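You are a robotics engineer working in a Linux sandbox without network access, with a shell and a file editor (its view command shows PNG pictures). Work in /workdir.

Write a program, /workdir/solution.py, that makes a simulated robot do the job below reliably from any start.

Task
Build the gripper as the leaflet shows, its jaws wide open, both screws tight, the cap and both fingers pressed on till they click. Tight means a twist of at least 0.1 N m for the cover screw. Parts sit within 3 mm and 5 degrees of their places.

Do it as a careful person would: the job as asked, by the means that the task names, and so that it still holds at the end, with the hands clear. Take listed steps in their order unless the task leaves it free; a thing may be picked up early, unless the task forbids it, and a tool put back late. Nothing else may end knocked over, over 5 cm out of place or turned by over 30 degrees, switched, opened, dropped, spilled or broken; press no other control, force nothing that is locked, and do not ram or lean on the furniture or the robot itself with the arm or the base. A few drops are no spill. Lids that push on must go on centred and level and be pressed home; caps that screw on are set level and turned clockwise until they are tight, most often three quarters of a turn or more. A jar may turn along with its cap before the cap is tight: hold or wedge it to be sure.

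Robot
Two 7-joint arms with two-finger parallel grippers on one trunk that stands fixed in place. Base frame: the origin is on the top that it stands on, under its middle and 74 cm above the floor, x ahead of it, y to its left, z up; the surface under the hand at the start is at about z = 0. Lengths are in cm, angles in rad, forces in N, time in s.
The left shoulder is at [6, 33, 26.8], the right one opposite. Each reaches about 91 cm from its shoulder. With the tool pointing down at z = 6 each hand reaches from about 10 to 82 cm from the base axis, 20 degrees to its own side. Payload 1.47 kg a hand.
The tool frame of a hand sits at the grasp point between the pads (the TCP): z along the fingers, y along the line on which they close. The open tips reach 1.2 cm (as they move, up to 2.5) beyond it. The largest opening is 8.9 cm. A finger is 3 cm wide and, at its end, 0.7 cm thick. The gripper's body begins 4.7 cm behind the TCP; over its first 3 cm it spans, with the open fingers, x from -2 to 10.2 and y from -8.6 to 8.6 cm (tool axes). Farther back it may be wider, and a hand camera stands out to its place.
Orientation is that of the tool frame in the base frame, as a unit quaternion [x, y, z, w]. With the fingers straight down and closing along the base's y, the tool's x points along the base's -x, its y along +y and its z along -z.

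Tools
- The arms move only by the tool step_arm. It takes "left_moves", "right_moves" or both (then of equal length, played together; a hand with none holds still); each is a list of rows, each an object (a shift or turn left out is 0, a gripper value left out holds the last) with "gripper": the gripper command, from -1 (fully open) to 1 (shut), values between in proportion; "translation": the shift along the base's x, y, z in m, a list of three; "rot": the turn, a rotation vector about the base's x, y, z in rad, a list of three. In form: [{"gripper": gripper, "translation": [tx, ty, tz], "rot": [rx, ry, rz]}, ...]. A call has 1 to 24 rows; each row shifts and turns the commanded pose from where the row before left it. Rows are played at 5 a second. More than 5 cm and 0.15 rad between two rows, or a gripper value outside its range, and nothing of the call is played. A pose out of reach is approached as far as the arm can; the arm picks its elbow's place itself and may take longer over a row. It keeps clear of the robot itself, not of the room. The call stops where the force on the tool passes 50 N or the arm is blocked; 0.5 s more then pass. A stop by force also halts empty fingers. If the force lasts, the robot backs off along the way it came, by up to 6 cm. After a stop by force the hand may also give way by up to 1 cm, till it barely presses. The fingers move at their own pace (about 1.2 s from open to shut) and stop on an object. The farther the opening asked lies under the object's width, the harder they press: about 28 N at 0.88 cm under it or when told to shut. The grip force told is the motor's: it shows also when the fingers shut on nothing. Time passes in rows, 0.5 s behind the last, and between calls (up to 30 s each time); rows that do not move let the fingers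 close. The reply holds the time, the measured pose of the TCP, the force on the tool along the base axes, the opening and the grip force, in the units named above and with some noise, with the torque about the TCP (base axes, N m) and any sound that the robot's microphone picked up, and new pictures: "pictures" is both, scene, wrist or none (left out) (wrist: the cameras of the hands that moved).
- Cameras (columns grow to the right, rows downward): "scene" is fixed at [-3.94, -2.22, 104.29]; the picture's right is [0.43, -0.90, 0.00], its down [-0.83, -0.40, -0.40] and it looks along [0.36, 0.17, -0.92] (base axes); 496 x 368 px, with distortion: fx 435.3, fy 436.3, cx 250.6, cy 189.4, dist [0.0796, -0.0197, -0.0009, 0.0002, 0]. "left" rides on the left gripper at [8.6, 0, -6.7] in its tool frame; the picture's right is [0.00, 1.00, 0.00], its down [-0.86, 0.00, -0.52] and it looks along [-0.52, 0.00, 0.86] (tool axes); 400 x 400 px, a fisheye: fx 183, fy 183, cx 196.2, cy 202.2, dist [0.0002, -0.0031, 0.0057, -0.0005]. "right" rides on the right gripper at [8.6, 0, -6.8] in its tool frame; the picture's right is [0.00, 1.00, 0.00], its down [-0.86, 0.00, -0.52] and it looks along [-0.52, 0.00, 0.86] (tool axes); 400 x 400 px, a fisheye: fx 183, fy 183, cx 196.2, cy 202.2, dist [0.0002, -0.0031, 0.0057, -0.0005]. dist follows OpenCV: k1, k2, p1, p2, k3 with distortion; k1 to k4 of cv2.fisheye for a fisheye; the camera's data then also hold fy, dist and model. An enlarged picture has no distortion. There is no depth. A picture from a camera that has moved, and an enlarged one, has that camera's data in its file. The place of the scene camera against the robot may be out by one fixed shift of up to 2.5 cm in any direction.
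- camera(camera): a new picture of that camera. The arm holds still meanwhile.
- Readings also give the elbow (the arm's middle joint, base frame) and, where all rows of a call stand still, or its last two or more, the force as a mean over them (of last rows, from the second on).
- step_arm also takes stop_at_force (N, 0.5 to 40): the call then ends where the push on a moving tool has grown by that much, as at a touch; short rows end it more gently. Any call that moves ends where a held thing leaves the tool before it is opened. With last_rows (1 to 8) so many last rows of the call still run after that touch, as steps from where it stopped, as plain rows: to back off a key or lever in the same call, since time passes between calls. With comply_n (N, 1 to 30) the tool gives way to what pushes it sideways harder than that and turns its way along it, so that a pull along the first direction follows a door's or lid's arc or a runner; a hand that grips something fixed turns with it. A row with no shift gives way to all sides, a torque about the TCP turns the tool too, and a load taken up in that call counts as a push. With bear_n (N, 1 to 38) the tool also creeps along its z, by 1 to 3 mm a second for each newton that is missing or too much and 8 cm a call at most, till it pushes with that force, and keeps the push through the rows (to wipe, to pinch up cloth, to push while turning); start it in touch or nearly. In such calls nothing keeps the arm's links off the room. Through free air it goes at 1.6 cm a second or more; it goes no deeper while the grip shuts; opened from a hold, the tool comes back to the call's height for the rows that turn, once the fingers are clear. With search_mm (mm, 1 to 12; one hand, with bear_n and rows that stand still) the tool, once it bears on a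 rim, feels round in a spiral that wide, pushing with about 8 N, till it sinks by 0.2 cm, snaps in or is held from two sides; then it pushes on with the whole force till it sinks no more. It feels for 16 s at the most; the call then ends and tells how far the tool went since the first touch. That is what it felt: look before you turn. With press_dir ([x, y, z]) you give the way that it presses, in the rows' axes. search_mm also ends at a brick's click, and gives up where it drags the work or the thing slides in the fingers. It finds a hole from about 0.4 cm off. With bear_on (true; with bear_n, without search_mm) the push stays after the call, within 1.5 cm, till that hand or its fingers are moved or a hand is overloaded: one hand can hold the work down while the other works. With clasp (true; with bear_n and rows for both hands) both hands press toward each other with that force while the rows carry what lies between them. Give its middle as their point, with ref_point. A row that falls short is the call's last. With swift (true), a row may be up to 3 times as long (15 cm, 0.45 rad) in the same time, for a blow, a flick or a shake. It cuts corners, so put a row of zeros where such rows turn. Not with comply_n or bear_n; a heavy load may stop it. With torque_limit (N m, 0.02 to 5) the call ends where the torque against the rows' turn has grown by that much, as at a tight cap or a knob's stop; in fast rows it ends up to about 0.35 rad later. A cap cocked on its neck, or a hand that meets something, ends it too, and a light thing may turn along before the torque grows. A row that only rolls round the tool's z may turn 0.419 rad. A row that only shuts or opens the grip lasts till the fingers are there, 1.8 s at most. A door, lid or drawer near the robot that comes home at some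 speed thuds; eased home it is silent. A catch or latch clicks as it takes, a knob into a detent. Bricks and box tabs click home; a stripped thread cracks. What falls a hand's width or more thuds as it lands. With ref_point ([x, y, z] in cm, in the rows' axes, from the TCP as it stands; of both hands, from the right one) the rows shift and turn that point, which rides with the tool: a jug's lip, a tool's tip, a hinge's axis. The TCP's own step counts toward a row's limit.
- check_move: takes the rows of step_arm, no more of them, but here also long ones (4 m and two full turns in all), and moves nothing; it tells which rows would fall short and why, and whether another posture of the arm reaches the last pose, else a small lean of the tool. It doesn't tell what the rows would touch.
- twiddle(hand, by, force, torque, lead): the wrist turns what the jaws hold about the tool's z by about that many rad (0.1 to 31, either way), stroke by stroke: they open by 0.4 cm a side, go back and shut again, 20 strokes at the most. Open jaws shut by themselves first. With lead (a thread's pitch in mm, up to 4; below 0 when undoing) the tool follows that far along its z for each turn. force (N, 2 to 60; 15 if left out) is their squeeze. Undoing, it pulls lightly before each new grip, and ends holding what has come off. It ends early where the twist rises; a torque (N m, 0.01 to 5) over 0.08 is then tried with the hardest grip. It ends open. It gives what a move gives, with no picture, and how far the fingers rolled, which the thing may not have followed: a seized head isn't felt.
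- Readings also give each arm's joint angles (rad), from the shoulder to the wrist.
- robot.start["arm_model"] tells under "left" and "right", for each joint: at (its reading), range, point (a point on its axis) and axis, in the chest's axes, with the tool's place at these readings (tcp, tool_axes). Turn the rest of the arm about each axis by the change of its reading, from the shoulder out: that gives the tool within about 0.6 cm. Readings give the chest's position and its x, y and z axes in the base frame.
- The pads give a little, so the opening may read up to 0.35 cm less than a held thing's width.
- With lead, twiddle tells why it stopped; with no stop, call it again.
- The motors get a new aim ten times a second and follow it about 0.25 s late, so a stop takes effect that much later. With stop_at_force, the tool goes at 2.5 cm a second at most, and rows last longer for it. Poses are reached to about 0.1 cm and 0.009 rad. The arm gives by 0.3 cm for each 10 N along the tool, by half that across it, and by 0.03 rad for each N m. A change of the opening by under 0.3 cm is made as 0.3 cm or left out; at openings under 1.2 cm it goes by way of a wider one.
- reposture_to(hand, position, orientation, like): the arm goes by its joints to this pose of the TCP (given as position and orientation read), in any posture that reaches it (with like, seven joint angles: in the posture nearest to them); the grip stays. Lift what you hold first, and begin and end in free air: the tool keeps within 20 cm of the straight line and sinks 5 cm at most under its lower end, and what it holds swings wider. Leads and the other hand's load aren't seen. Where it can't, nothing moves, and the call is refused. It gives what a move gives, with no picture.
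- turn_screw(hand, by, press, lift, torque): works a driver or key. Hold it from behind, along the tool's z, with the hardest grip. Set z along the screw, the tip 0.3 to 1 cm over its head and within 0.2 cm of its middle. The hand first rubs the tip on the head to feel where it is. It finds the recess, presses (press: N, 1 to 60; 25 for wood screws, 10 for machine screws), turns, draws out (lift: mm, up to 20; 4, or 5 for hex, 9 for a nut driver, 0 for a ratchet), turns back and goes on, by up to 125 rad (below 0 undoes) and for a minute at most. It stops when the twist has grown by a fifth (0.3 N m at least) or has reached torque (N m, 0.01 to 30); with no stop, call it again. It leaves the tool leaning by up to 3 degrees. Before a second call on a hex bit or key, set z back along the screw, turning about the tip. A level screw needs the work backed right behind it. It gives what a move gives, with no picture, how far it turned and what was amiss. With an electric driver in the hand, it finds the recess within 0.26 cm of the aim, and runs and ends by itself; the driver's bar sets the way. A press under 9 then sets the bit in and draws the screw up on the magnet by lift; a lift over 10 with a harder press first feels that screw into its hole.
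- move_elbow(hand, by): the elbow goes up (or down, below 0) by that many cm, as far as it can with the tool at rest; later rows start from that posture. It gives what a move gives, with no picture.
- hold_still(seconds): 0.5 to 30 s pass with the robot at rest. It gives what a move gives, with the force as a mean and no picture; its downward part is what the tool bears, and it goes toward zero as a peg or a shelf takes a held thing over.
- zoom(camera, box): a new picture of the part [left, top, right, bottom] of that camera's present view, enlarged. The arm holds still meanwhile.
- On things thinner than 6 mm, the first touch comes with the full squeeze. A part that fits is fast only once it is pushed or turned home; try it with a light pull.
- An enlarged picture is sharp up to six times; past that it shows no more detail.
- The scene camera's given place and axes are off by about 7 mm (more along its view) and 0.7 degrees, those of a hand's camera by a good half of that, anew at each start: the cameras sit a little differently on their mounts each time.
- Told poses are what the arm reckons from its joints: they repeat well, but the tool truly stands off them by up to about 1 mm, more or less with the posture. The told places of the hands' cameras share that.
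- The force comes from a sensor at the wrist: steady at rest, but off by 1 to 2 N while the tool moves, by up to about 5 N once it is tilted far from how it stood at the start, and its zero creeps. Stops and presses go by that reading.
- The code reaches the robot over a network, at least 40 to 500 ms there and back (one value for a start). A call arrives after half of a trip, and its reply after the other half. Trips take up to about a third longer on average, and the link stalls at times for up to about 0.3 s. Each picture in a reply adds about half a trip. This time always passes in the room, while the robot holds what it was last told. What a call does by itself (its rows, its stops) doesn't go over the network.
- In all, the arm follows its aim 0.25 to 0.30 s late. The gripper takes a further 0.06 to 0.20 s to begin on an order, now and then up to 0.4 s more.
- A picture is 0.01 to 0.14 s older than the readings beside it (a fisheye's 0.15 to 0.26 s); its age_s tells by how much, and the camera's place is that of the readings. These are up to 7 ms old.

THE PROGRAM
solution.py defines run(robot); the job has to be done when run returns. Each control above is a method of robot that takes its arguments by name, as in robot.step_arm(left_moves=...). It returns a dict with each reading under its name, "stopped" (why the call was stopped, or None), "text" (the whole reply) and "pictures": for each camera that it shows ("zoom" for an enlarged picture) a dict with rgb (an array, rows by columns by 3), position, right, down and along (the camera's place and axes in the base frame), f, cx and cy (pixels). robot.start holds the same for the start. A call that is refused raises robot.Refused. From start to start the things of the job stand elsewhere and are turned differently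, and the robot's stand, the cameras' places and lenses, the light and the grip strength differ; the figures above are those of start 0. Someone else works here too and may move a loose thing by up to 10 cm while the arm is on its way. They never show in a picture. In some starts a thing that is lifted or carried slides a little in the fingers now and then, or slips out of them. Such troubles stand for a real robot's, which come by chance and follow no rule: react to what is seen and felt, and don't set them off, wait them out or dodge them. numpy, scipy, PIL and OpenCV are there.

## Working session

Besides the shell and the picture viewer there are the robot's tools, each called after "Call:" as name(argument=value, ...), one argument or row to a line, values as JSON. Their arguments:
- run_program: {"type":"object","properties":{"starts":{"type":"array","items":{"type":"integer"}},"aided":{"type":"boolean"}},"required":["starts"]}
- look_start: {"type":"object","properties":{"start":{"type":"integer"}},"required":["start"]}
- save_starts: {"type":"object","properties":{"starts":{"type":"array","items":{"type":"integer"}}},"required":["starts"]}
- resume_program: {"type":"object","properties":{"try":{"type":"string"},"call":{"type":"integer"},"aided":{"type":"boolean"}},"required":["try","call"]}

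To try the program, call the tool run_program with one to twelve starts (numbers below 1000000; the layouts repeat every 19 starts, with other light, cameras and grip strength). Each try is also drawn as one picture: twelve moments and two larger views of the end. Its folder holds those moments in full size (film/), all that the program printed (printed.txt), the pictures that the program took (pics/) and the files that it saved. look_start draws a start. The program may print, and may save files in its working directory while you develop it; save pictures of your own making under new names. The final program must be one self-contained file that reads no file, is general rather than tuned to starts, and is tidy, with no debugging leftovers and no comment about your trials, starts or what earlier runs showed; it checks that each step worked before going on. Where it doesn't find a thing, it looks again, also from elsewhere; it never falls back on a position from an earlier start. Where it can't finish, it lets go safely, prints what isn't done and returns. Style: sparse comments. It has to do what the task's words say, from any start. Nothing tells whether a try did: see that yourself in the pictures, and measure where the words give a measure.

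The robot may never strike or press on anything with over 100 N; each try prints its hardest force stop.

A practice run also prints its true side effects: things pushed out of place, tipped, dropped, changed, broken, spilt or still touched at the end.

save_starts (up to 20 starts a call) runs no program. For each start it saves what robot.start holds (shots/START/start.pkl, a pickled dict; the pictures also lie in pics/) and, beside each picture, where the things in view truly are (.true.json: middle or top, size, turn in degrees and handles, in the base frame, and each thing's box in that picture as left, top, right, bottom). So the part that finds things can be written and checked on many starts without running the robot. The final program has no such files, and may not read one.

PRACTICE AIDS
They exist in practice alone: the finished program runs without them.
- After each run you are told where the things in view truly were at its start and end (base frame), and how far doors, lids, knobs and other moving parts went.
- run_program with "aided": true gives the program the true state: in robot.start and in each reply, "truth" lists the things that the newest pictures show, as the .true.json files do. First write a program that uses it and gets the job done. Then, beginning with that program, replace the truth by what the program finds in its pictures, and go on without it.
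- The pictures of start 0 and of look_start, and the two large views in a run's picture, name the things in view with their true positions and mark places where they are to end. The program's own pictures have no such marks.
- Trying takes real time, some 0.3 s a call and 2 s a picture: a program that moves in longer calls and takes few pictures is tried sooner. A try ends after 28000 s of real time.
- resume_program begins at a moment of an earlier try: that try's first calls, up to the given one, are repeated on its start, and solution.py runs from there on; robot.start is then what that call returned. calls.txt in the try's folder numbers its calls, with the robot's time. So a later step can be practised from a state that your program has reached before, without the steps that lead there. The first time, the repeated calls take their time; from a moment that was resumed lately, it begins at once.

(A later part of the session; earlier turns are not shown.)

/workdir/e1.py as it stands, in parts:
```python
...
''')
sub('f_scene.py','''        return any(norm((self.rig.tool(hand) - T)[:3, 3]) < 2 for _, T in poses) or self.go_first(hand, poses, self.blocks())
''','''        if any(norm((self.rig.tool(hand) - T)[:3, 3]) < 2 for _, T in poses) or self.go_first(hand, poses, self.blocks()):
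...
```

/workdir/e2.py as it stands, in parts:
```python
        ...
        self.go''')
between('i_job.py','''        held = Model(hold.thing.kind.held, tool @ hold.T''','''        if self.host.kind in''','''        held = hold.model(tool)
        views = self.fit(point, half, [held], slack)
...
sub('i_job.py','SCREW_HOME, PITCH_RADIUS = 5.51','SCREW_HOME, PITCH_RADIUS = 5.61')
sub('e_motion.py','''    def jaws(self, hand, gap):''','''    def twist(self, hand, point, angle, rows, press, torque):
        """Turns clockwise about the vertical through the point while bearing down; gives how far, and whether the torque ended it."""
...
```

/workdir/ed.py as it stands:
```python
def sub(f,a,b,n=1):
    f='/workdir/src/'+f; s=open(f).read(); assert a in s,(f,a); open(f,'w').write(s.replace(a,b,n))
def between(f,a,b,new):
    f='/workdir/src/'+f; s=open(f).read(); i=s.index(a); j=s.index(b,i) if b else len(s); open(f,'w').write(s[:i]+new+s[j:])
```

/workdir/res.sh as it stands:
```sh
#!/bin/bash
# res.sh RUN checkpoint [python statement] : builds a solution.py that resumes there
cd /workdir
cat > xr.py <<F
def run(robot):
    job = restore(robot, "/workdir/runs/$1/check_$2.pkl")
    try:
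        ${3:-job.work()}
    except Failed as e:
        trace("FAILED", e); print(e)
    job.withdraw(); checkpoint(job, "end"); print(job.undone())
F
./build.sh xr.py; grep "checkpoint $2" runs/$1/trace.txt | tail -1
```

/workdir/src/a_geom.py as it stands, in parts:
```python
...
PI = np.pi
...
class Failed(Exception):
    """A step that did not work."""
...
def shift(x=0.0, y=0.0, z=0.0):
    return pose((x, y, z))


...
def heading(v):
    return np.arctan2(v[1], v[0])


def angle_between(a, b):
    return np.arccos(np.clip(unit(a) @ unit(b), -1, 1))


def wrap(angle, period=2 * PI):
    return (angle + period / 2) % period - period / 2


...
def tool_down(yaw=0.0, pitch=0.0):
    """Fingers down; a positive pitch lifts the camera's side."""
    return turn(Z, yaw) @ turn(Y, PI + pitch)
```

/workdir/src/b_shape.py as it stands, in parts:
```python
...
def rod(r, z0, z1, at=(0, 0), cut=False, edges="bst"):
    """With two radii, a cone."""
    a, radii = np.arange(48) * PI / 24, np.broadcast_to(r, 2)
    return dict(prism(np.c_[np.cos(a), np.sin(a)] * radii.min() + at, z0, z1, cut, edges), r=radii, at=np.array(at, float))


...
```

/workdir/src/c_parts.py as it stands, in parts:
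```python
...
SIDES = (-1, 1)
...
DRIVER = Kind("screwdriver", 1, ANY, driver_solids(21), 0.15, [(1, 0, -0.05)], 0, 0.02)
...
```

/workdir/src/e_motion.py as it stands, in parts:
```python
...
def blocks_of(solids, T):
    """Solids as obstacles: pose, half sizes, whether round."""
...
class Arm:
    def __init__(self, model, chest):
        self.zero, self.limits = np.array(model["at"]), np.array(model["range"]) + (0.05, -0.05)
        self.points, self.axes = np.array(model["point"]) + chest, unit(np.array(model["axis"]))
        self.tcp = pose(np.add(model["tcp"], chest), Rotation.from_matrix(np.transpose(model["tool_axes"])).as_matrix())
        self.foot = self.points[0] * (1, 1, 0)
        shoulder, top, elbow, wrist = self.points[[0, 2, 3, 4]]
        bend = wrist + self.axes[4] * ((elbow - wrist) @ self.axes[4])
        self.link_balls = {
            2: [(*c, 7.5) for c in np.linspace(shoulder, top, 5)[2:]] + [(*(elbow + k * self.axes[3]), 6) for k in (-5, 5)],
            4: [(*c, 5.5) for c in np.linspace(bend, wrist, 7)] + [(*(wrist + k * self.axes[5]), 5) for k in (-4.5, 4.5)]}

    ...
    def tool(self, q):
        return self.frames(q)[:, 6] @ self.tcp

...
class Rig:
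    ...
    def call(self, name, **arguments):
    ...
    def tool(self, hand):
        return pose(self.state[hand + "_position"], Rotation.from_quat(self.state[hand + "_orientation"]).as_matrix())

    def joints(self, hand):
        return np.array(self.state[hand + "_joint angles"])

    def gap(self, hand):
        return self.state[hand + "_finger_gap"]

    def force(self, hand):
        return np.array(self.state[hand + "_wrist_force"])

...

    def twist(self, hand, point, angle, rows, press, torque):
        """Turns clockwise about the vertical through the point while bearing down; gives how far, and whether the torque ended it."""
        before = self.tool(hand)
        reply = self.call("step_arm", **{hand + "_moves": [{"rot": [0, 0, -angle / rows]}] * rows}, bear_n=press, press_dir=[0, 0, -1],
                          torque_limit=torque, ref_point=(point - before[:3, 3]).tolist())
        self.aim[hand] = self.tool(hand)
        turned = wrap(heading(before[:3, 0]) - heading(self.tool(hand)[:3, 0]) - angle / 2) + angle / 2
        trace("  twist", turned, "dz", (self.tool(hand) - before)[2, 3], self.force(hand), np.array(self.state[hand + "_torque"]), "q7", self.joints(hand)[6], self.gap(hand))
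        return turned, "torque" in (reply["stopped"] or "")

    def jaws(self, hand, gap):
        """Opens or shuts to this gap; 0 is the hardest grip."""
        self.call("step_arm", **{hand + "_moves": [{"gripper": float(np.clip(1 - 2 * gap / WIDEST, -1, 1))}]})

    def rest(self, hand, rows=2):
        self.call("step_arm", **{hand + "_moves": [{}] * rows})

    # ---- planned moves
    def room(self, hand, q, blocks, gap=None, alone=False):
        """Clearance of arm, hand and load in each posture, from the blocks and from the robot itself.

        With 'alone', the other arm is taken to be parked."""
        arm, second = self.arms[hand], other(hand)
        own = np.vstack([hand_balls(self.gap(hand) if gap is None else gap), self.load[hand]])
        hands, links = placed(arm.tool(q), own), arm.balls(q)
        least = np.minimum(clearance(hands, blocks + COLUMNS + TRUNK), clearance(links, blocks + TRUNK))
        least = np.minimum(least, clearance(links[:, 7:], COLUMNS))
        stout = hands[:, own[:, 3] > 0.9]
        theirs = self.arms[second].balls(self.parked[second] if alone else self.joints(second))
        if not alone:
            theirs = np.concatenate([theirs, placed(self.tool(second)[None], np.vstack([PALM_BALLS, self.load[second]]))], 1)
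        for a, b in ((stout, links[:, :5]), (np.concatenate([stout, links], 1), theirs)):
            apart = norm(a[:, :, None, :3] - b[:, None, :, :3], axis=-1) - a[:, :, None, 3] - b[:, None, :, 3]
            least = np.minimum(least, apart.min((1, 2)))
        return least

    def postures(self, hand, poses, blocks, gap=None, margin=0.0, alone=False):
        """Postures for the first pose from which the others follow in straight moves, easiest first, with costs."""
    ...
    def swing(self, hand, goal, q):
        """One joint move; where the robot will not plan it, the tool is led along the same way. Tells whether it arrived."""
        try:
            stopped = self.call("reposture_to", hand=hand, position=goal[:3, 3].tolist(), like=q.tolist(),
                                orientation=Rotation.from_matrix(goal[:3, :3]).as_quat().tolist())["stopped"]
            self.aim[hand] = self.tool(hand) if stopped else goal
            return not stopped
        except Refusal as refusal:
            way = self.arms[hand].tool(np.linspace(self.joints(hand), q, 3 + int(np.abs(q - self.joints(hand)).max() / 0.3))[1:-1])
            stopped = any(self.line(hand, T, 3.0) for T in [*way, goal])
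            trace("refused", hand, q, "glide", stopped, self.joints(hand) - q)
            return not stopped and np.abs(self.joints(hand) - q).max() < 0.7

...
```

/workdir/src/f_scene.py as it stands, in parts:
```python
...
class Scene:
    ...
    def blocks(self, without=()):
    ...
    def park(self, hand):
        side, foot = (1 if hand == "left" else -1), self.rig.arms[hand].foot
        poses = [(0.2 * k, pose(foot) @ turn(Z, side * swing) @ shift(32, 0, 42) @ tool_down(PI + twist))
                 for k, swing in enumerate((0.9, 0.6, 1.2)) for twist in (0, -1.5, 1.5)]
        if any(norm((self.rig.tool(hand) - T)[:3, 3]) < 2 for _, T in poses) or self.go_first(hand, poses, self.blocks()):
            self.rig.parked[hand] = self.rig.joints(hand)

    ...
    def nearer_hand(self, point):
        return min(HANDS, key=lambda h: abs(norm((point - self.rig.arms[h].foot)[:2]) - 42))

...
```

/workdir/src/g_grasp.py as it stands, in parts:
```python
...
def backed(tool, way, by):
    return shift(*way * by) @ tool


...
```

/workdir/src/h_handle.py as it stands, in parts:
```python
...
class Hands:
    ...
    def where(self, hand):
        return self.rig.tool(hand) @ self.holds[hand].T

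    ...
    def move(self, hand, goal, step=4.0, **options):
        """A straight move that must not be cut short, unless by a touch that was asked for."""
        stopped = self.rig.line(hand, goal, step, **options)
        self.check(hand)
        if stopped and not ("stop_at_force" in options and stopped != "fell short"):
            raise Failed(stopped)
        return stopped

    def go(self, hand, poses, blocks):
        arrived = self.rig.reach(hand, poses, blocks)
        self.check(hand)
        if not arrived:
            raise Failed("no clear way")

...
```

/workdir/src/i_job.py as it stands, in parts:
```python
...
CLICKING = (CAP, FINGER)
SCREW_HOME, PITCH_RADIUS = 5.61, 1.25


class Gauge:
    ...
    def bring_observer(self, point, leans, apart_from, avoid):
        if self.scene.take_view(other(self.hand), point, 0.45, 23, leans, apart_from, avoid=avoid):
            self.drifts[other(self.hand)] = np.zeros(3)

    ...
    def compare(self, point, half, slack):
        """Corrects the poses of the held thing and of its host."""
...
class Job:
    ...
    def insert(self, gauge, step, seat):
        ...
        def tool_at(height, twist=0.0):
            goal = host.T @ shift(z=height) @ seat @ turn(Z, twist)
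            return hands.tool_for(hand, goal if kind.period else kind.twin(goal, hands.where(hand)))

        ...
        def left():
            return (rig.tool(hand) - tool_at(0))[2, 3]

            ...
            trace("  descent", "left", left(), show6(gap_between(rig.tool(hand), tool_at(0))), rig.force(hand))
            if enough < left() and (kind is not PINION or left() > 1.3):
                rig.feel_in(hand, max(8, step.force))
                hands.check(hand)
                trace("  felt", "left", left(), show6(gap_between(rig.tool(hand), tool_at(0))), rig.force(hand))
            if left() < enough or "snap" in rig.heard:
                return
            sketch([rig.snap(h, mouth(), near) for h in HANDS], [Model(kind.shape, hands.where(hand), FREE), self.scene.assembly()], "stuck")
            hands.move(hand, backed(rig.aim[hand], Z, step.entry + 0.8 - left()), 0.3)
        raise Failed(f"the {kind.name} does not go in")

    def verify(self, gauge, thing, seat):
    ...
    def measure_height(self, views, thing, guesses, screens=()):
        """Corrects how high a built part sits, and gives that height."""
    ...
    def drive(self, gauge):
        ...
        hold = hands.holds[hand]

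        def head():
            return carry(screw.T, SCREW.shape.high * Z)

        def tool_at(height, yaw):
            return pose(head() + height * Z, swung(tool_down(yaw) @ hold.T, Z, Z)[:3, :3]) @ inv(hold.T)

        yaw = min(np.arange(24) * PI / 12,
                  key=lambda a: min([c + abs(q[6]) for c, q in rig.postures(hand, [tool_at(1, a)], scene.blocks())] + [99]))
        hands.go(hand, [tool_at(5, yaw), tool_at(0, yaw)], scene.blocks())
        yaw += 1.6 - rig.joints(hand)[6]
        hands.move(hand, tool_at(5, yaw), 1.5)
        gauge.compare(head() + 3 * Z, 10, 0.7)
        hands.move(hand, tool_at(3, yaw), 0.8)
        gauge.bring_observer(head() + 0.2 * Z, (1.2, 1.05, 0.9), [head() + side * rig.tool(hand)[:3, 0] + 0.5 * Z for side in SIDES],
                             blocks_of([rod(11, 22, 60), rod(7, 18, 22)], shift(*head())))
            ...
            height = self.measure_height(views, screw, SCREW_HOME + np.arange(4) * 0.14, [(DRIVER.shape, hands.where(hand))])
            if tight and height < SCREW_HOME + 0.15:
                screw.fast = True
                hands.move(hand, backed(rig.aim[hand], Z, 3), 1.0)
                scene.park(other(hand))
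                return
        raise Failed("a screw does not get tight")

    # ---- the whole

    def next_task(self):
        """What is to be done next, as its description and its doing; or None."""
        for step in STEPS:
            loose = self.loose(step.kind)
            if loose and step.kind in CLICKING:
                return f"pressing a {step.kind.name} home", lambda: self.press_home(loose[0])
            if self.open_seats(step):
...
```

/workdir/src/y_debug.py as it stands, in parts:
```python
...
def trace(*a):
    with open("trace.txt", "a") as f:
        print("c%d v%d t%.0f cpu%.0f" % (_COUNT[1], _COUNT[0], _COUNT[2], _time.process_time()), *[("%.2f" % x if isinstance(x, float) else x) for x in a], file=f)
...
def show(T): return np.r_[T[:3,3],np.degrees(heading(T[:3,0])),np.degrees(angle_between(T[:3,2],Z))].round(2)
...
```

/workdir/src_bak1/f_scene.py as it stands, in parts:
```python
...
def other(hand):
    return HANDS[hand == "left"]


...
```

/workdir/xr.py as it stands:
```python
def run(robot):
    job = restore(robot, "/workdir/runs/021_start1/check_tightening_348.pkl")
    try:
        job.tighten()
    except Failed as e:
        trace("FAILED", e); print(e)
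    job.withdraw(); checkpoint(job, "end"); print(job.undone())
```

```bash
cd /workdir && cat > e3.py <<'E'
from ed import *
sub('e_motion.py','self.aim[hand] = self.tool(hand) if stopped else goal\n','self.aim[hand] = self.tool(hand) if stopped else goal.copy()\n')
sub('f_scene.py','shift(32, 0, 42) @ tool_down(PI + twist)','shift(42, 0, 45) @ tool_down(PI + twist)')
sub('f_scene.py','''abs(norm((point - self.rig.arms[h].foot)[:2]) - 42))''','''abs(norm((point - self.rig.arms[h].foot)[:2]) - 30))''')
sub('e_motion.py','''        if not alone:
            theirs''','''        theirs[:, :5, 3] += 3
        if not alone:
            theirs''')
sub('e_motion.py','''        self.foot = self.points[0] * (1, 1, 0)
''','''        self.foot, self.roll_sense = self.points[0] * (1, 1, 0), np.sign(self.axes[6] @ self.tcp[:3, 2])
''')
between('e_motion.py','''    def twist(self''','''    def jaws(self''','''    def twist(self, hand, point, angle, press, torque):
        """Turns clockwise about the vertical through the point while bearing down; tells whether the torque ended it."""
        before = self.tool(hand)
        reply = self.call("step_arm", **{hand + "_moves": [{"rot": [0, 0, -angle / 24]}] * 24}, bear_n=press, press_dir=[0, 0, -1],
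                          torque_limit=torque, ref_point=(point - self.tool(hand)[:3, 3]).tolist())
        trace("  twist", wrap(heading(before[:3, 0]) - heading(self.tool(hand)[:3, 0])), "dz", (self.tool(hand) - before)[2, 3], self.force(hand), np.array(self.state[hand + "_torque"]), "q7", self.joints(hand)[6], self.gap(hand))
        self.aim[hand] = self.tool(hand)
        return "torque" in (reply["stopped"] or "")

''')
sub('e_motion.py','''        self.call("step_arm", **{hand + "_moves": [{}] * rows})
''','''        """Waits, and takes the pose reached for the aim; after a press the two may have drifted apart."""
        self.call("step_arm", **{hand + "_moves": [{}] * rows})
        self.aim[hand] = self.tool(hand)
''')
sub('i_job.py','''step.entry + 0.8 - left()), 0.3)
''','''step.entry + 0.8 - left()), 0.3)
            rig.rest(hand)
''')
between('i_job.py','''        yaw = min(np.arange(24) * PI / 12,''','''    # ---- the whole''','''        def roll(start, end):
            for yaw in np.linspace(start, end, 3)[1:]:
                hands.move(hand, tool_at(1.0, yaw), 1.5)

        yaw = min(np.arange(24) * PI / 12,
                  key=lambda a: min([c + abs(q[6]) for c, q in rig.postures(hand, [tool_at(1, a)], scene.blocks())] + [99]))
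        hands.go(hand, [tool_at(5, yaw), tool_at(0, yaw)], scene.blocks())
        first = yaw + rig.arms[hand].roll_sense * rig.joints(hand)[6] + STROKE / 2
        last = first - STROKE
        for at in np.linspace(yaw, last, 3)[1:]:
            hands.move(hand, tool_at(5, at), 1.5)
        gauge.compare(head() + 3 * Z, 10, 0.7)
        hands.move(hand, tool_at(3, last), 0.8)
        gauge.bring_observer(head() + 0.2 * Z, (1.2, 1.05, 0.9), [head() + side * rig.tool(hand)[:3, 1] + 0.5 * Z for side in SIDES],
                             blocks_of([rod(12, 22, 60), rod(8, 18, 22)], shift(*head())))
        gauge.compare(head() + 4 * Z, 10, 0.6)
        hands.move(hand, tool_at(1.0, last), 0.5)
        stalled = False
        for _ in range(12):
            views = gauge.compare(head() + 2 * Z, 5, 0.5)
            height = self.measure_height(views, screw, SCREW_HOME + np.arange(4) * 0.14, [(DRIVER.shape, hands.where(hand))])
            if stalled and height < SCREW_HOME + 0.18:
                screw.fast = True
                hands.move(hand, backed(rig.aim[hand], Z, 3), 1.0)
                return scene.park(other(hand))
            if angle_between(hold.T[:3, 2], -Z) > 0.2:
                raise Failed("the screwdriver sits askew in the jaws")
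            # The camera's error turns with the hand: two sights of the screw give its true axis.
            seen = complex(*head()[:2])
            roll(last, first)
            gauge.compare(head() + 2 * Z, 5, 0.4)
            axis = (complex(*head()[:2]) - np.exp(1j * STROKE) * seen) / (1 - np.exp(1j * STROKE))
            hands.move(hand, tool_at(0.2, first), 0.15)
            hands.move(hand, tool_at(-1.2, first), 0.08, stop_at_force=2)
            trace("driver in tool", show(hold.T), "depth", (head() - hands.where(hand)[:3, 3]), "axis", np.array([axis.real, axis.imag]) - head()[:2], "q7", rig.joints(hand)[6])
            point = np.array([axis.real, axis.imag, head()[2]])
            stalled = (any(rig.twist(hand, point, STROKE / 3, 8, 0.07) for _ in range(3))
                       and any(rig.twist(hand, point, 0.2, 12, TIGHT) for _ in range(2)))
            hands.move(hand, backed(rig.aim[hand], Z, 1.2), 0.4)
            rig.rest(hand)
            roll(last + wrap(heading(-rig.tool(hand)[:3, 0]) - last - STROKE / 2) + STROKE / 2, last)
        raise Failed("a screw does not get tight")

''')
sub('i_job.py','''SCREW_HOME, PITCH_RADIUS = 5.61, 1.25''','''SCREW_HOME, PITCH_RADIUS = 5.61, 1.25
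STROKE, TIGHT = 1.5 * PI, 0.17   # a turn of the screwdriver, and the twist in N m at which it ends''')
E
python3 e3.py && ./res.sh 021_start1 tightening_348
```

```text
c348 v113 t496 cpu49 checkpoint tightening_348
```

Call:
resume_program(
  try="021_start1",
  call=348,
)

```text
start 1: the program ran to its end; ended at 1650 s after 634 calls; force stops 0; side effects: none; picture: runs/025_start1/film.png
truly, at the start (base frame, cm): gripper body middle [31.6, 7.5, 4.4], turned -85.0 degrees; toothed slide middle [27.5, 38.6, 2.6], turned -88.0 degrees; red finger pad middle [36.6, 23.5, 2.5], turned -124.0 degrees; toothed slide middle [47.2, -2.7, 1.7], turned -74.0 degrees; red finger pad middle [23.7, -2.7, 1.6], turned -38.0 degrees; brass pinion middle [43.2, 11.0, 1.3], turned -114.0 degrees; blue slotted cover middle [35.3, -18.5, 1.3], turned -90.0 degrees; flanged bush middle [23.6, -7.8, 0.8], turned 146.0 degrees; gripper finger middle [21.6, 42.3, 1.9], turned 150.0 degrees; gripper finger middle [31.5, 45.1, 1.9], turned 115.0 degrees; yellow shaft cap middle [21.4, -24.0, 0.7], turned 131.0 degrees; cover screw middle [37.4, -2.4, 0.4], turned 179.0 degrees; cover screw middle [22.2, 3.3, 0.4], turned 138.0 degrees; cross screwdriver middle [44.3, -21.5, 2.4], turned -90.0 degrees; cover board middle [36.8, -21.5, 0.9], turned -90.0 degrees; jaw board middle [34.7, 33.4, 0.5], turned -88.0 degrees
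truly, at the end (base frame, cm): gripper body middle [31.6, 7.4, 4.4], turned -84.0 degrees; toothed slide middle [31.5, 9.2, 6.7], turned -84.0 degrees; red finger pad middle [32.0, 4.3, 10.9], turned 94.0 degrees; toothed slide middle [31.8, 5.7, 6.7], turned 96.0 degrees; red finger pad middle [31.4, 10.6, 10.9], turned -82.0 degrees; brass pinion middle [31.6, 7.5, 6.3], turned -120.0 degrees; blue slotted cover middle [31.6, 7.4, 6.5], turned 95.0 degrees; flanged bush middle [31.7, 7.4, 6.9], turned -151.0 degrees; gripper finger middle [32.1, 3.2, 9.3], turned 95.0 degrees; gripper finger middle [31.2, 11.8, 9.3], turned -84.0 degrees; yellow shaft cap middle [31.6, 7.4, 8.5], turned 127.0 degrees; cover screw middle [32.2, 1.5, 6.5], turned -79.0 degrees; cover screw middle [31.0, 13.4, 6.5], turned 46.0 degrees
[]
```

```bash
cd /workdir; ls; wc -l src/*.py; cat build.sh; cat tr.sh; cat res.sh; W=160 ./tr.sh 025_start1 | head -120
```

```text
__pycache__
build.sh
crop.py
dev.py
e1.py
e2.py
e3.py
ed.py
fits.py
lib0.py
mont.py
mt.py
off.py
pics
rect.py
res.sh
runs
shapes_dev.py
shots
solution.py
src
src_bak1
src_bak2
src_bak3
start0
t1.py
t10.py
t11.py
t12.py
t13.py
t2.py
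t3.py
t4.py
t5.py
t6.py
t7.py
t8.py
t9.py
tr.sh
v
x1.py
x2.py
x3.py
xr.py
    88 src/a_geom.py
   108 src/b_shape.py
   138 src/c_parts.py
   289 src/d_vision.py
   364 src/e_motion.py
   400 src/f_scene.py
   180 src/g_grasp.py
   254 src/h_handle.py
   359 src/i_job.py
    56 src/y_debug.py
  2236 total
#!/bin/bash
# build.sh [extra test file]
cd /workdir; cat src/*.py $1 > solution.py; python3 -m py_compile solution.py
#!/bin/bash
grep -v " travel \|candidate\| big " /workdir/runs/$1/trace.txt | cut -c1-${W:-210}
#!/bin/bash
# res.sh RUN checkpoint [python statement] : builds a solution.py that resumes there
cd /workdir
cat > xr.py <<F
def run(robot):
    job = restore(robot, "/workdir/runs/$1/check_$2.pkl")
    try:
        ${3:-job.work()}
    except Failed as e:
        trace("FAILED", e); print(e)
    job.withdraw(); checkpoint(job, "end"); print(job.undone())
F
./build.sh xr.py; grep "checkpoint $2" runs/$1/trace.txt | tail -1
c348 v113 t496 cpu0 checkpoint tightening_348
c358 v116 t511 cpu2 identify screwdriver 0.68/56.4 0.68/54.9 0.48/22.6
c358 v116 t511 cpu2 inspect right screwdriver 3 [ 44.21 -31.82   1.35 164.49  85.89] True [ 44.2  -31.86   1.55  89.5   87.1 ] low 0.76 0.67 1.00
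c371 v119 t535 cpu5 identify screwdriver 0.51/30.3 0.61/46.3 0.45/19.0
c371 v119 t535 cpu5 inspect left screwdriver 3 [ 44.19 -31.75   1.32 165.96  85.87] True [ 44.21 -31.77   1.53  89.35  86.98] low 0.77 0.67 1.00
c371 v119 t535 cpu7 pick left screwdriver cost 1.43 grasp [-1.79  0.   13.8  -0.   90.  ] tool [ 44.37 -18.08   4.05 -90.65 176.98]
c376 v120 t546 cpu7 last look [-0.16 -0.05 -0.   -0.1   0.   -0.25] 0.75 52.81
c378 v120 t550 cpu7 down [ 0.    0.   -0.05  0.16  0.01  0.25] [-0.2  0.1  0.8]
c380 v120 t552 cpu7 closed left screwdriver gap 3.28 width 3.18 [0.2 0.4 1.3]
c389 v121 t566 cpu8 held 1 [-0.23 -0.01  0.07 -0.   -0.53 -0.03] 0.90 21.13 1
c395 v121 t579 cpu8 closed right screwdriver gap 2.92 width 3.18 [0.8 1.3 1.2]
c405 v122 t596 cpu8   body [ 0.09  0.02  0.03  0.01 -0.16 -0.21] 0.83 0.83 drift [-0.  0. -0.]
c405 v122 t596 cpu8 compare [ 0.2   0.18 -0.06 -0.6   0.49  0.  ] 0.88 0.88 16.81
c409 v124 t600 cpu9   body [ 0.02  0.04  0.05 -0.07 -0.21 -0.13] 0.81 0.80 drift [ 0.13 -0.01  0.15]
c409 v124 t600 cpu9   along [23.48 23.46 23.48 17.24 18.51 17.33 17.7 ]
c409 v124 t600 cpu9 compare [ 0.    0.    0.   -0.02  0.03 -0.  ] 0.88 0.86 42.81
c412 v126 t602 cpu9   body [-0.02  0.05  0.12 -0.08 -0.16 -0.02] 0.81 0.79 drift [0.12 0.1  0.23]
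c412 v126 t602 cpu10   along [14.37 14.37 14.4  13.72 12.39 12.   12.65]
c412 v126 t602 cpu10 compare [ 0.   -0.    0.    0.01  0.05 -0.  ] 0.79 0.72 31.53
c412 v126 t602 cpu10 height [-6.04  0.01  6.06 23.25  0.05] [0.52 0.52 0.59 0.75]
c416 v128 t612 cpu10   body [ 0.08  0.    0.06 -0.07 -0.05  0.01] 0.82 0.79 drift [0.21 0.11 0.17]
c416 v128 t612 cpu10   along [13.27 13.31 13.29 12.57 10.95 10.91  9.99]
c416 v128 t612 cpu10 compare [-0.01  0.    0.   -0.03 -0.15 -0.01] 0.75 0.71 31.29
c418 v128 t616 cpu10   reply step_arm {'stopped': "stopped in row 7 (right hand): touch"}
c418 v128 t616 cpu10 driver in tool [ -0.22   0.2   18.96  -0.11 178.74] depth [-0.11 -0.06  0.08] axis [-0.05 -0.05] q7 -2.35
c419 v128 t622 cpu10   twist 1.56 dz -0.27 [-1.6 -0.4  6.5] [-0.12  0.11  0.01] q7 -0.82 2.92
c420 v128 t627 cpu10   twist 1.58 dz -0.01 [-0.2  0.   7.3] [-0.22  0.01  0.01] q7 0.76 2.92
c421 v128 t633 cpu10   twist 1.57 dz -0.02 [-0.7 -0.7  7.7] [-0.19 -0.01  0.01] q7 2.34 2.92
c427 v130 t637 cpu10   body [-0.07 -0.04  0.09 -0.   -0.19 -0.04] 0.80 0.77 drift [0.11 0.04 0.2 ]
c427 v130 t637 cpu11   along [13.6  13.48 13.62 13.36 11.71 11.62 11.18]
c427 v130 t637 cpu11 compare [ 0.01 -0.    0.    0.01  0.09  0.  ] 0.77 0.72 31.21
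c427 v130 t637 cpu11 height [-6.04  0.01  6.01 23.25  0.1 ] [0.48 0.46 0.55 0.7 ]
c431 v132 t646 cpu11   body [-0.02  0.04  0.01 -0.13 -0.03  0.23] 0.81 0.78 drift [0.15 0.14 0.14]
c431 v132 t646 cpu11   along [13.63 13.58 13.63 13.67 10.94 12.33 10.75]
c431 v132 t646 cpu11 compare [-0.01  0.    0.   -0.02 -0.07 -0.  ] 0.77 0.73 31.29
c433 v132 t651 cpu11   reply step_arm {'stopped': "stopped in row 9 (right hand): touch"}
c433 v132 t651 cpu11 driver in tool [ -0.12   0.07  19.02  -0.1  179.06] depth [0.07 0.03 0.34] axis [ 0.02 -0.04] q7 -2.36
c434 v132 t657 cpu11   twist 1.57 dz -0.03 [-1.3 -1.   8.3] [-0.29  0.14  0.02] q7 -0.81 2.92
c435 v132 t662 cpu11   twist 1.57 dz -0.04 [-0.4 -0.1  7.3] [-0.22  0.06  0.01] q7 0.75 2.92
c436 v132 t668 cpu11   twist 1.57 dz -0.01 [-0.6 -0.1  6.3] [-0.23 -0.03 -0.01] q7 2.33 2.92
c442 v134 t672 cpu11   body [ 0.01 -0.05  0.11  0.01 -0.2  -0.23] 0.80 0.77 drift [0.09 0.   0.2 ]
c442 v134 t672 cpu12   along [14.16 14.13 14.2  13.3  11.31 11.62 10.43]
c442 v134 t672 cpu12 compare [ 0.   -0.01 -0.    0.08  0.09  0.01] 0.78 0.69 31.13
c442 v134 t672 cpu12 height [-6.03  0.01  5.93 23.25  0.24] [0.5  0.51 0.67 0.66]
c446 v136 t681 cpu12   body [ 0.06  0.06  0.05 -0.08 -0.04  0.11] 0.81 0.79 drift [0.19 0.1  0.16]
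c446 v136 t681 cpu12   along [13.63 13.6  13.68 12.79 11.24 11.23 10.81]
c446 v136 t681 cpu12 compare [-0.    0.   -0.   -0.03 -0.05 -0.01] 0.77 0.73 31.13
c448 v136 t686 cpu12   reply step_arm {'stopped': "stopped in row 9 (right hand): touch"}
c448 v136 t686 cpu12 driver in tool [ -0.42  -0.03  18.94  -0.06 178.18] depth [0.03 0.05 0.32] axis [-0.01 -0.08] q7 -2.38
c449 v136 t692 cpu12   twist 1.57 dz -0.02 [-2.3 -0.8  7.5] [-0.25  0.37  0.02] q7 -0.83 2.92
c450 v136 t697 cpu12   twist 1.57 dz -0.05 [-1.4  0.2  8.7] [-0.02  0.    0.01] q7 0.76 2.92
c451 v136 t702 cpu12   twist 1.57 dz -0.02 [-2.   0.4  7.6] [ 0.03  0.28 -0.01] q7 2.32 2.95
c457 v138 t706 cpu13   body [-0.04 -0.05  0.08  0.04 -0.18 -0.07] 0.80 0.77 drift [0.13 0.04 0.2 ]
c457 v138 t706 cpu13   along [14.08 14.09 14.06 14.04 12.14 12.01 11.48]
c457 v138 t706 cpu13 compare [ 0.01 -0.   -0.    0.02  0.11  0.  ] 0.78 0.71 31.05
c457 v138 t706 cpu13 height [-6.04  0.01  5.87 23.25  0.24] [0.52 0.62 0.67 0.48]
c461 v140 t716 cpu13   body [ 0.03  0.04 -0.02 -0.08 -0.03  0.17] 0.81 0.78 drift [0.21 0.13 0.12]
c461 v140 t716 cpu13   along [13.48 13.33 13.49 13.02 10.5  11.52  9.92]
c461 v140 t716 cpu13 compare [-0.01  0.    0.01 -0.06 -0.09 -0.  ] 0.76 0.70 31.37
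c463 v140 t721 cpu13   reply step_arm {'stopped': "stopped in row 7 (right hand): touch"}
c463 v140 t721 cpu13 driver in tool [ -0.49  -0.12  19.01  -0.03 178.09] depth [0.04 0.09 0.24] axis [-0.   -0.06] q7 -2.38
c464 v140 t726 cpu13   twist 1.57 dz -0.12 [-1.5 -0.3  7. ] [-0.17  0.21  0.01] q7 -0.84 2.95
c465 v140 t732 cpu13   twist 1.57 dz -0.02 [-0.3 -0.9  6.6] [-0.13 -0.04  0.02] q7 0.77 2.95
c466 v140 t737 cpu13   twist 1.57 dz -0.04 [-0.7 -0.3  6.9] [-0.18  0.07  0.  ] q7 2.33 2.95
c472 v142 t741 cpu14   body [-0.02 -0.05  0.06  0.03 -0.2  -0.14] 0.80 0.77 drift [0.13 0.03 0.17]
c472 v142 t741 cpu14   along [14.34 14.35 14.34 13.33 11.84 11.95 11.23]
c472 v142 t741 cpu14 compare [-0.   -0.   -0.    0.04  0.    0.  ] 0.79 0.71 31.05
c472 v142 t741 cpu14 height [-6.04  0.01  5.79 23.25  0.29] [0.53 0.68 0.67 0.47]
c476 v144 t751 cpu15   body [ 0.01  0.02  0.01 -0.13 -0.01  0.27] 0.81 0.79 drift [0.21 0.11 0.16]
c476 v144 t751 cpu15   along [14.05 14.02 14.09 14.01 11.36 11.73 10.69]
c476 v144 t751 cpu15 compare [-0.    0.   -0.   -0.05 -0.06 -0.01] 0.78 0.74 31.13
c478 v144 t755 cpu15   reply step_arm {'stopped': "stopped in row 7 (right hand): touch"}
c478 v144 t755 cpu15 driver in tool [ -0.43  -0.13  18.95  -0.04 178.09] depth [ 0.02 -0.    0.11] axis [-0.01 -0.05] q7 -2.38
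c479 v144 t761 cpu15   twist 1.57 dz -0.21 [-2.1 -1.1  6.1] [-0.27  0.23 -0.01] q7 -0.83 2.95
c480 v144 t766 cpu15   twist 1.57 dz -0.03 [-0.8  0.   6.5] [-0.04  0.05  0.01] q7 0.74 2.95
c481 v144 t772 cpu15   twist 1.57 dz -0.04 [-0.5 -0.3  6.4] [-0.13 -0.14  0.02] q7 2.32 2.95
c487 v146 t776 cpu15   body [-0.02  0.    0.05  0.04 -0.19 -0.26] 0.79 0.76 drift [0.11 0.04 0.16]
c487 v146 t776 cpu16   along [14.51 14.51 14.5  13.69 12.52 12.36 10.97]
c487 v146 t776 cpu16 compare [ 0.   -0.   -0.    0.05  0.03  0.01] 0.80 0.72 30.97
c487 v146 t776 cpu16 height [-6.04  0.01  5.71 23.25  0.43] [0.64 0.65 0.48 0.47]
c491 v148 t786 cpu16   body [ 0.05  0.03 -0.02 -0.06 -0.02  0.15] 0.81 0.79 drift [0.22 0.12 0.11]
c491 v148 t786 cpu16   along [13.13 13.5  13.09 13.01 10.95  9.46  9.57]
c491 v148 t786 cpu16 compare [-0.01  0.   -0.   -0.07 -0.12 -0.02] 0.77 0.70 30.01
c493 v148 t790 cpu16   reply step_arm {'stopped': "stopped in row 7 (right hand): touch"}
c493 v148 t790 cpu16 driver in tool [ -0.73  -0.24  19.01  -0.   176.97] depth [-0.11  0.02  0.11] axis [-0.02 -0.06] q7 -2.40
c494 v148 t796 cpu16   twist 1.57 dz -0.28 [-1.4 -1.6  7.5] [-0.24  0.23  0.02] q7 -0.84 2.95
c495 v148 t801 cpu16   twist 1.57 dz -0.01 [-0.3  0.1  8.6] [-0.16  0.04  0.05] q7 0.78 2.95
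c496 v148 t802 cpu16   reply step_arm {'stopped': 'stopped in row 3 (right hand): the torque grew by the amount asked; the commanded pose is now the measured on
c496 v148 t802 cpu16   twist 0.08 dz 0.00 [-0.3  0.3  0.7] [-0.03 -0.05  0.01] q7 0.86 2.95
c497 v148 t809 cpu16   reply step_arm {'stopped': 'stopped in row 16 (right hand): the torque grew by the amount asked; the commanded pose is now the measured o
c497 v148 t809 cpu16   twist 0.12 dz -0.02 [-0.8  0.5  0.2] [-0.01 -0.12  0.09] q7 0.98 2.95
c503 v150 t815 cpu17   body [ 0.    0.01  0.09  0.14 -0.23 -0.43] 0.80 0.78 drift [0.14 0.03 0.19]
c503 v150 t815 cpu17   along [13.58 13.55 12.42 13.13 12.28 11.72  9.04]
c503 v150 t815 cpu17 compare [ 0.01 -0.   -0.    0.04  0.1   0.  ] 0.77 0.70 30.73
c503 v150 t815 cpu17 height [-6.04  0.01  5.68 23.25  0.36] [0.63 0.65 0.46 0.43]
c510 v151 t828 cpu18   body [-0.04 -0.03  0.05  0.02 -0.1   0.18] 0.87 0.87 drift [-0. -0. -0.]
c510 v151 t828 cpu18 compare [ 0.22  0.02  0.03 -0.28  0.71 -0.01] 0.71 0.71 16.49
c515 v153 t834 cpu19   body [-0.04  0.01  0.02  0.06 -0.18  0.13] 0.83 0.81 drift [0.06 0.12 0.13]
c515 v153 t834 cpu19   along [17.68 17.67 17.69 17.6  14.2  11.77 14.56]
c515 v153 t834 cpu19 compare [ 0.06  0.    0.   -0.02  0.73  0.01] 0.74 0.67 43.29
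c518 v155 t836 cpu19   body [-0.    0.04  0.    0.09 -0.21 -0.02] 0.76 0.75 drift [0.05 0.09 0.08]
c518 v155 t836 cpu20   along [12.81 13.06 12.75 12.95 12.57 10.47 12.08]
c518 v155 t836 cpu20 compare [ 0.09  0.    0.09 -0.01  0.6   0.  ] 0.73 0.72 31.93
c518 v155 t836 cpu20 height [  5.97  -0.01   6.06 147.96   0.11] [0.4  0.44 0.45 0.7 ]
c522 v157 t846 cpu20   body [ 0.09 -0.02 -0.04  0.05 -0.09  0.  ] 0.78 0.74 drift [0.15 0.08 0.04]
c522 v157 t846 cpu21   along [12.8  12.85 12.67 12.95 11.37 12.04 11.14]
c522 v157 t846 cpu21 compare [-0.01  0.   -0.   -0.03 -0.15 -0.  ] 0.77 0.75 28.89
c524 v157 t852 cpu21   reply step_arm {'stopped': "stopped in row 8 (right hand): touch"}
c524 v157 t852 cpu21 driver in tool [ -1.12  -0.04  18.98   0.2  176.12] depth [-0.02 -0.07  0.22] axis [-0.06 -0.05] q7 -2.36
c525 v157 t858 cpu21   twist 1.57 dz -0.12 [-1.1 -1.1  8.1] [-0.27  0.08 -0.01] q7 -0.83 2.95
c526 v157 t863 cpu21   twist 1.58 dz -0.03 [-0.5  0.2  7.8] [-0.11 -0.11 -0.01] q7 0.82 2.95
c527 v157 t869 cpu21   twist 1.56 dz -0.01 [ 0.1 -0.4  8. ] [-0.25 -0.2   0.  ] q7 2.39 2.95
c533 v159 t873 cpu21   body [-0.09 -0.02  0.03  0.02 -0.18 -0.05] 0.75 0.73 drift [0.05 0.05 0.11]
c533 v159 t873 cpu22   along [14.19 14.18 14.07 14.17 13.56 13.08 13.34]
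c533 v159 t873 cpu22 compare [ 0.02  0.    0.01  0.    0.58 -0.  ] 0.78 0.75 31.53
c533 v159 t873 cpu22 height [  5.97  -0.01   6.01 147.96   0.2 ] [0.39 0.48 0.68 0.7 ]
c537 v161 t883 cpu22   body [-0.01  0.02 -0.01  0.03 -0.15  0.06] 0.78 0.74 drift [0.04 0.07 0.07]
c537 v161 t883 cpu23   along [12.97 13.05 11.58 13.07 10.84 11.12 10.71]
c537 v161 t883 cpu23 compare [-0.01  0.   -0.   -0.01 -0.15 -0.  ] 0.79 0.77 28.33
c539 v161 t889 cpu23   reply step_arm {'stopped': "stopped in row 10 (right hand): touch"}
```

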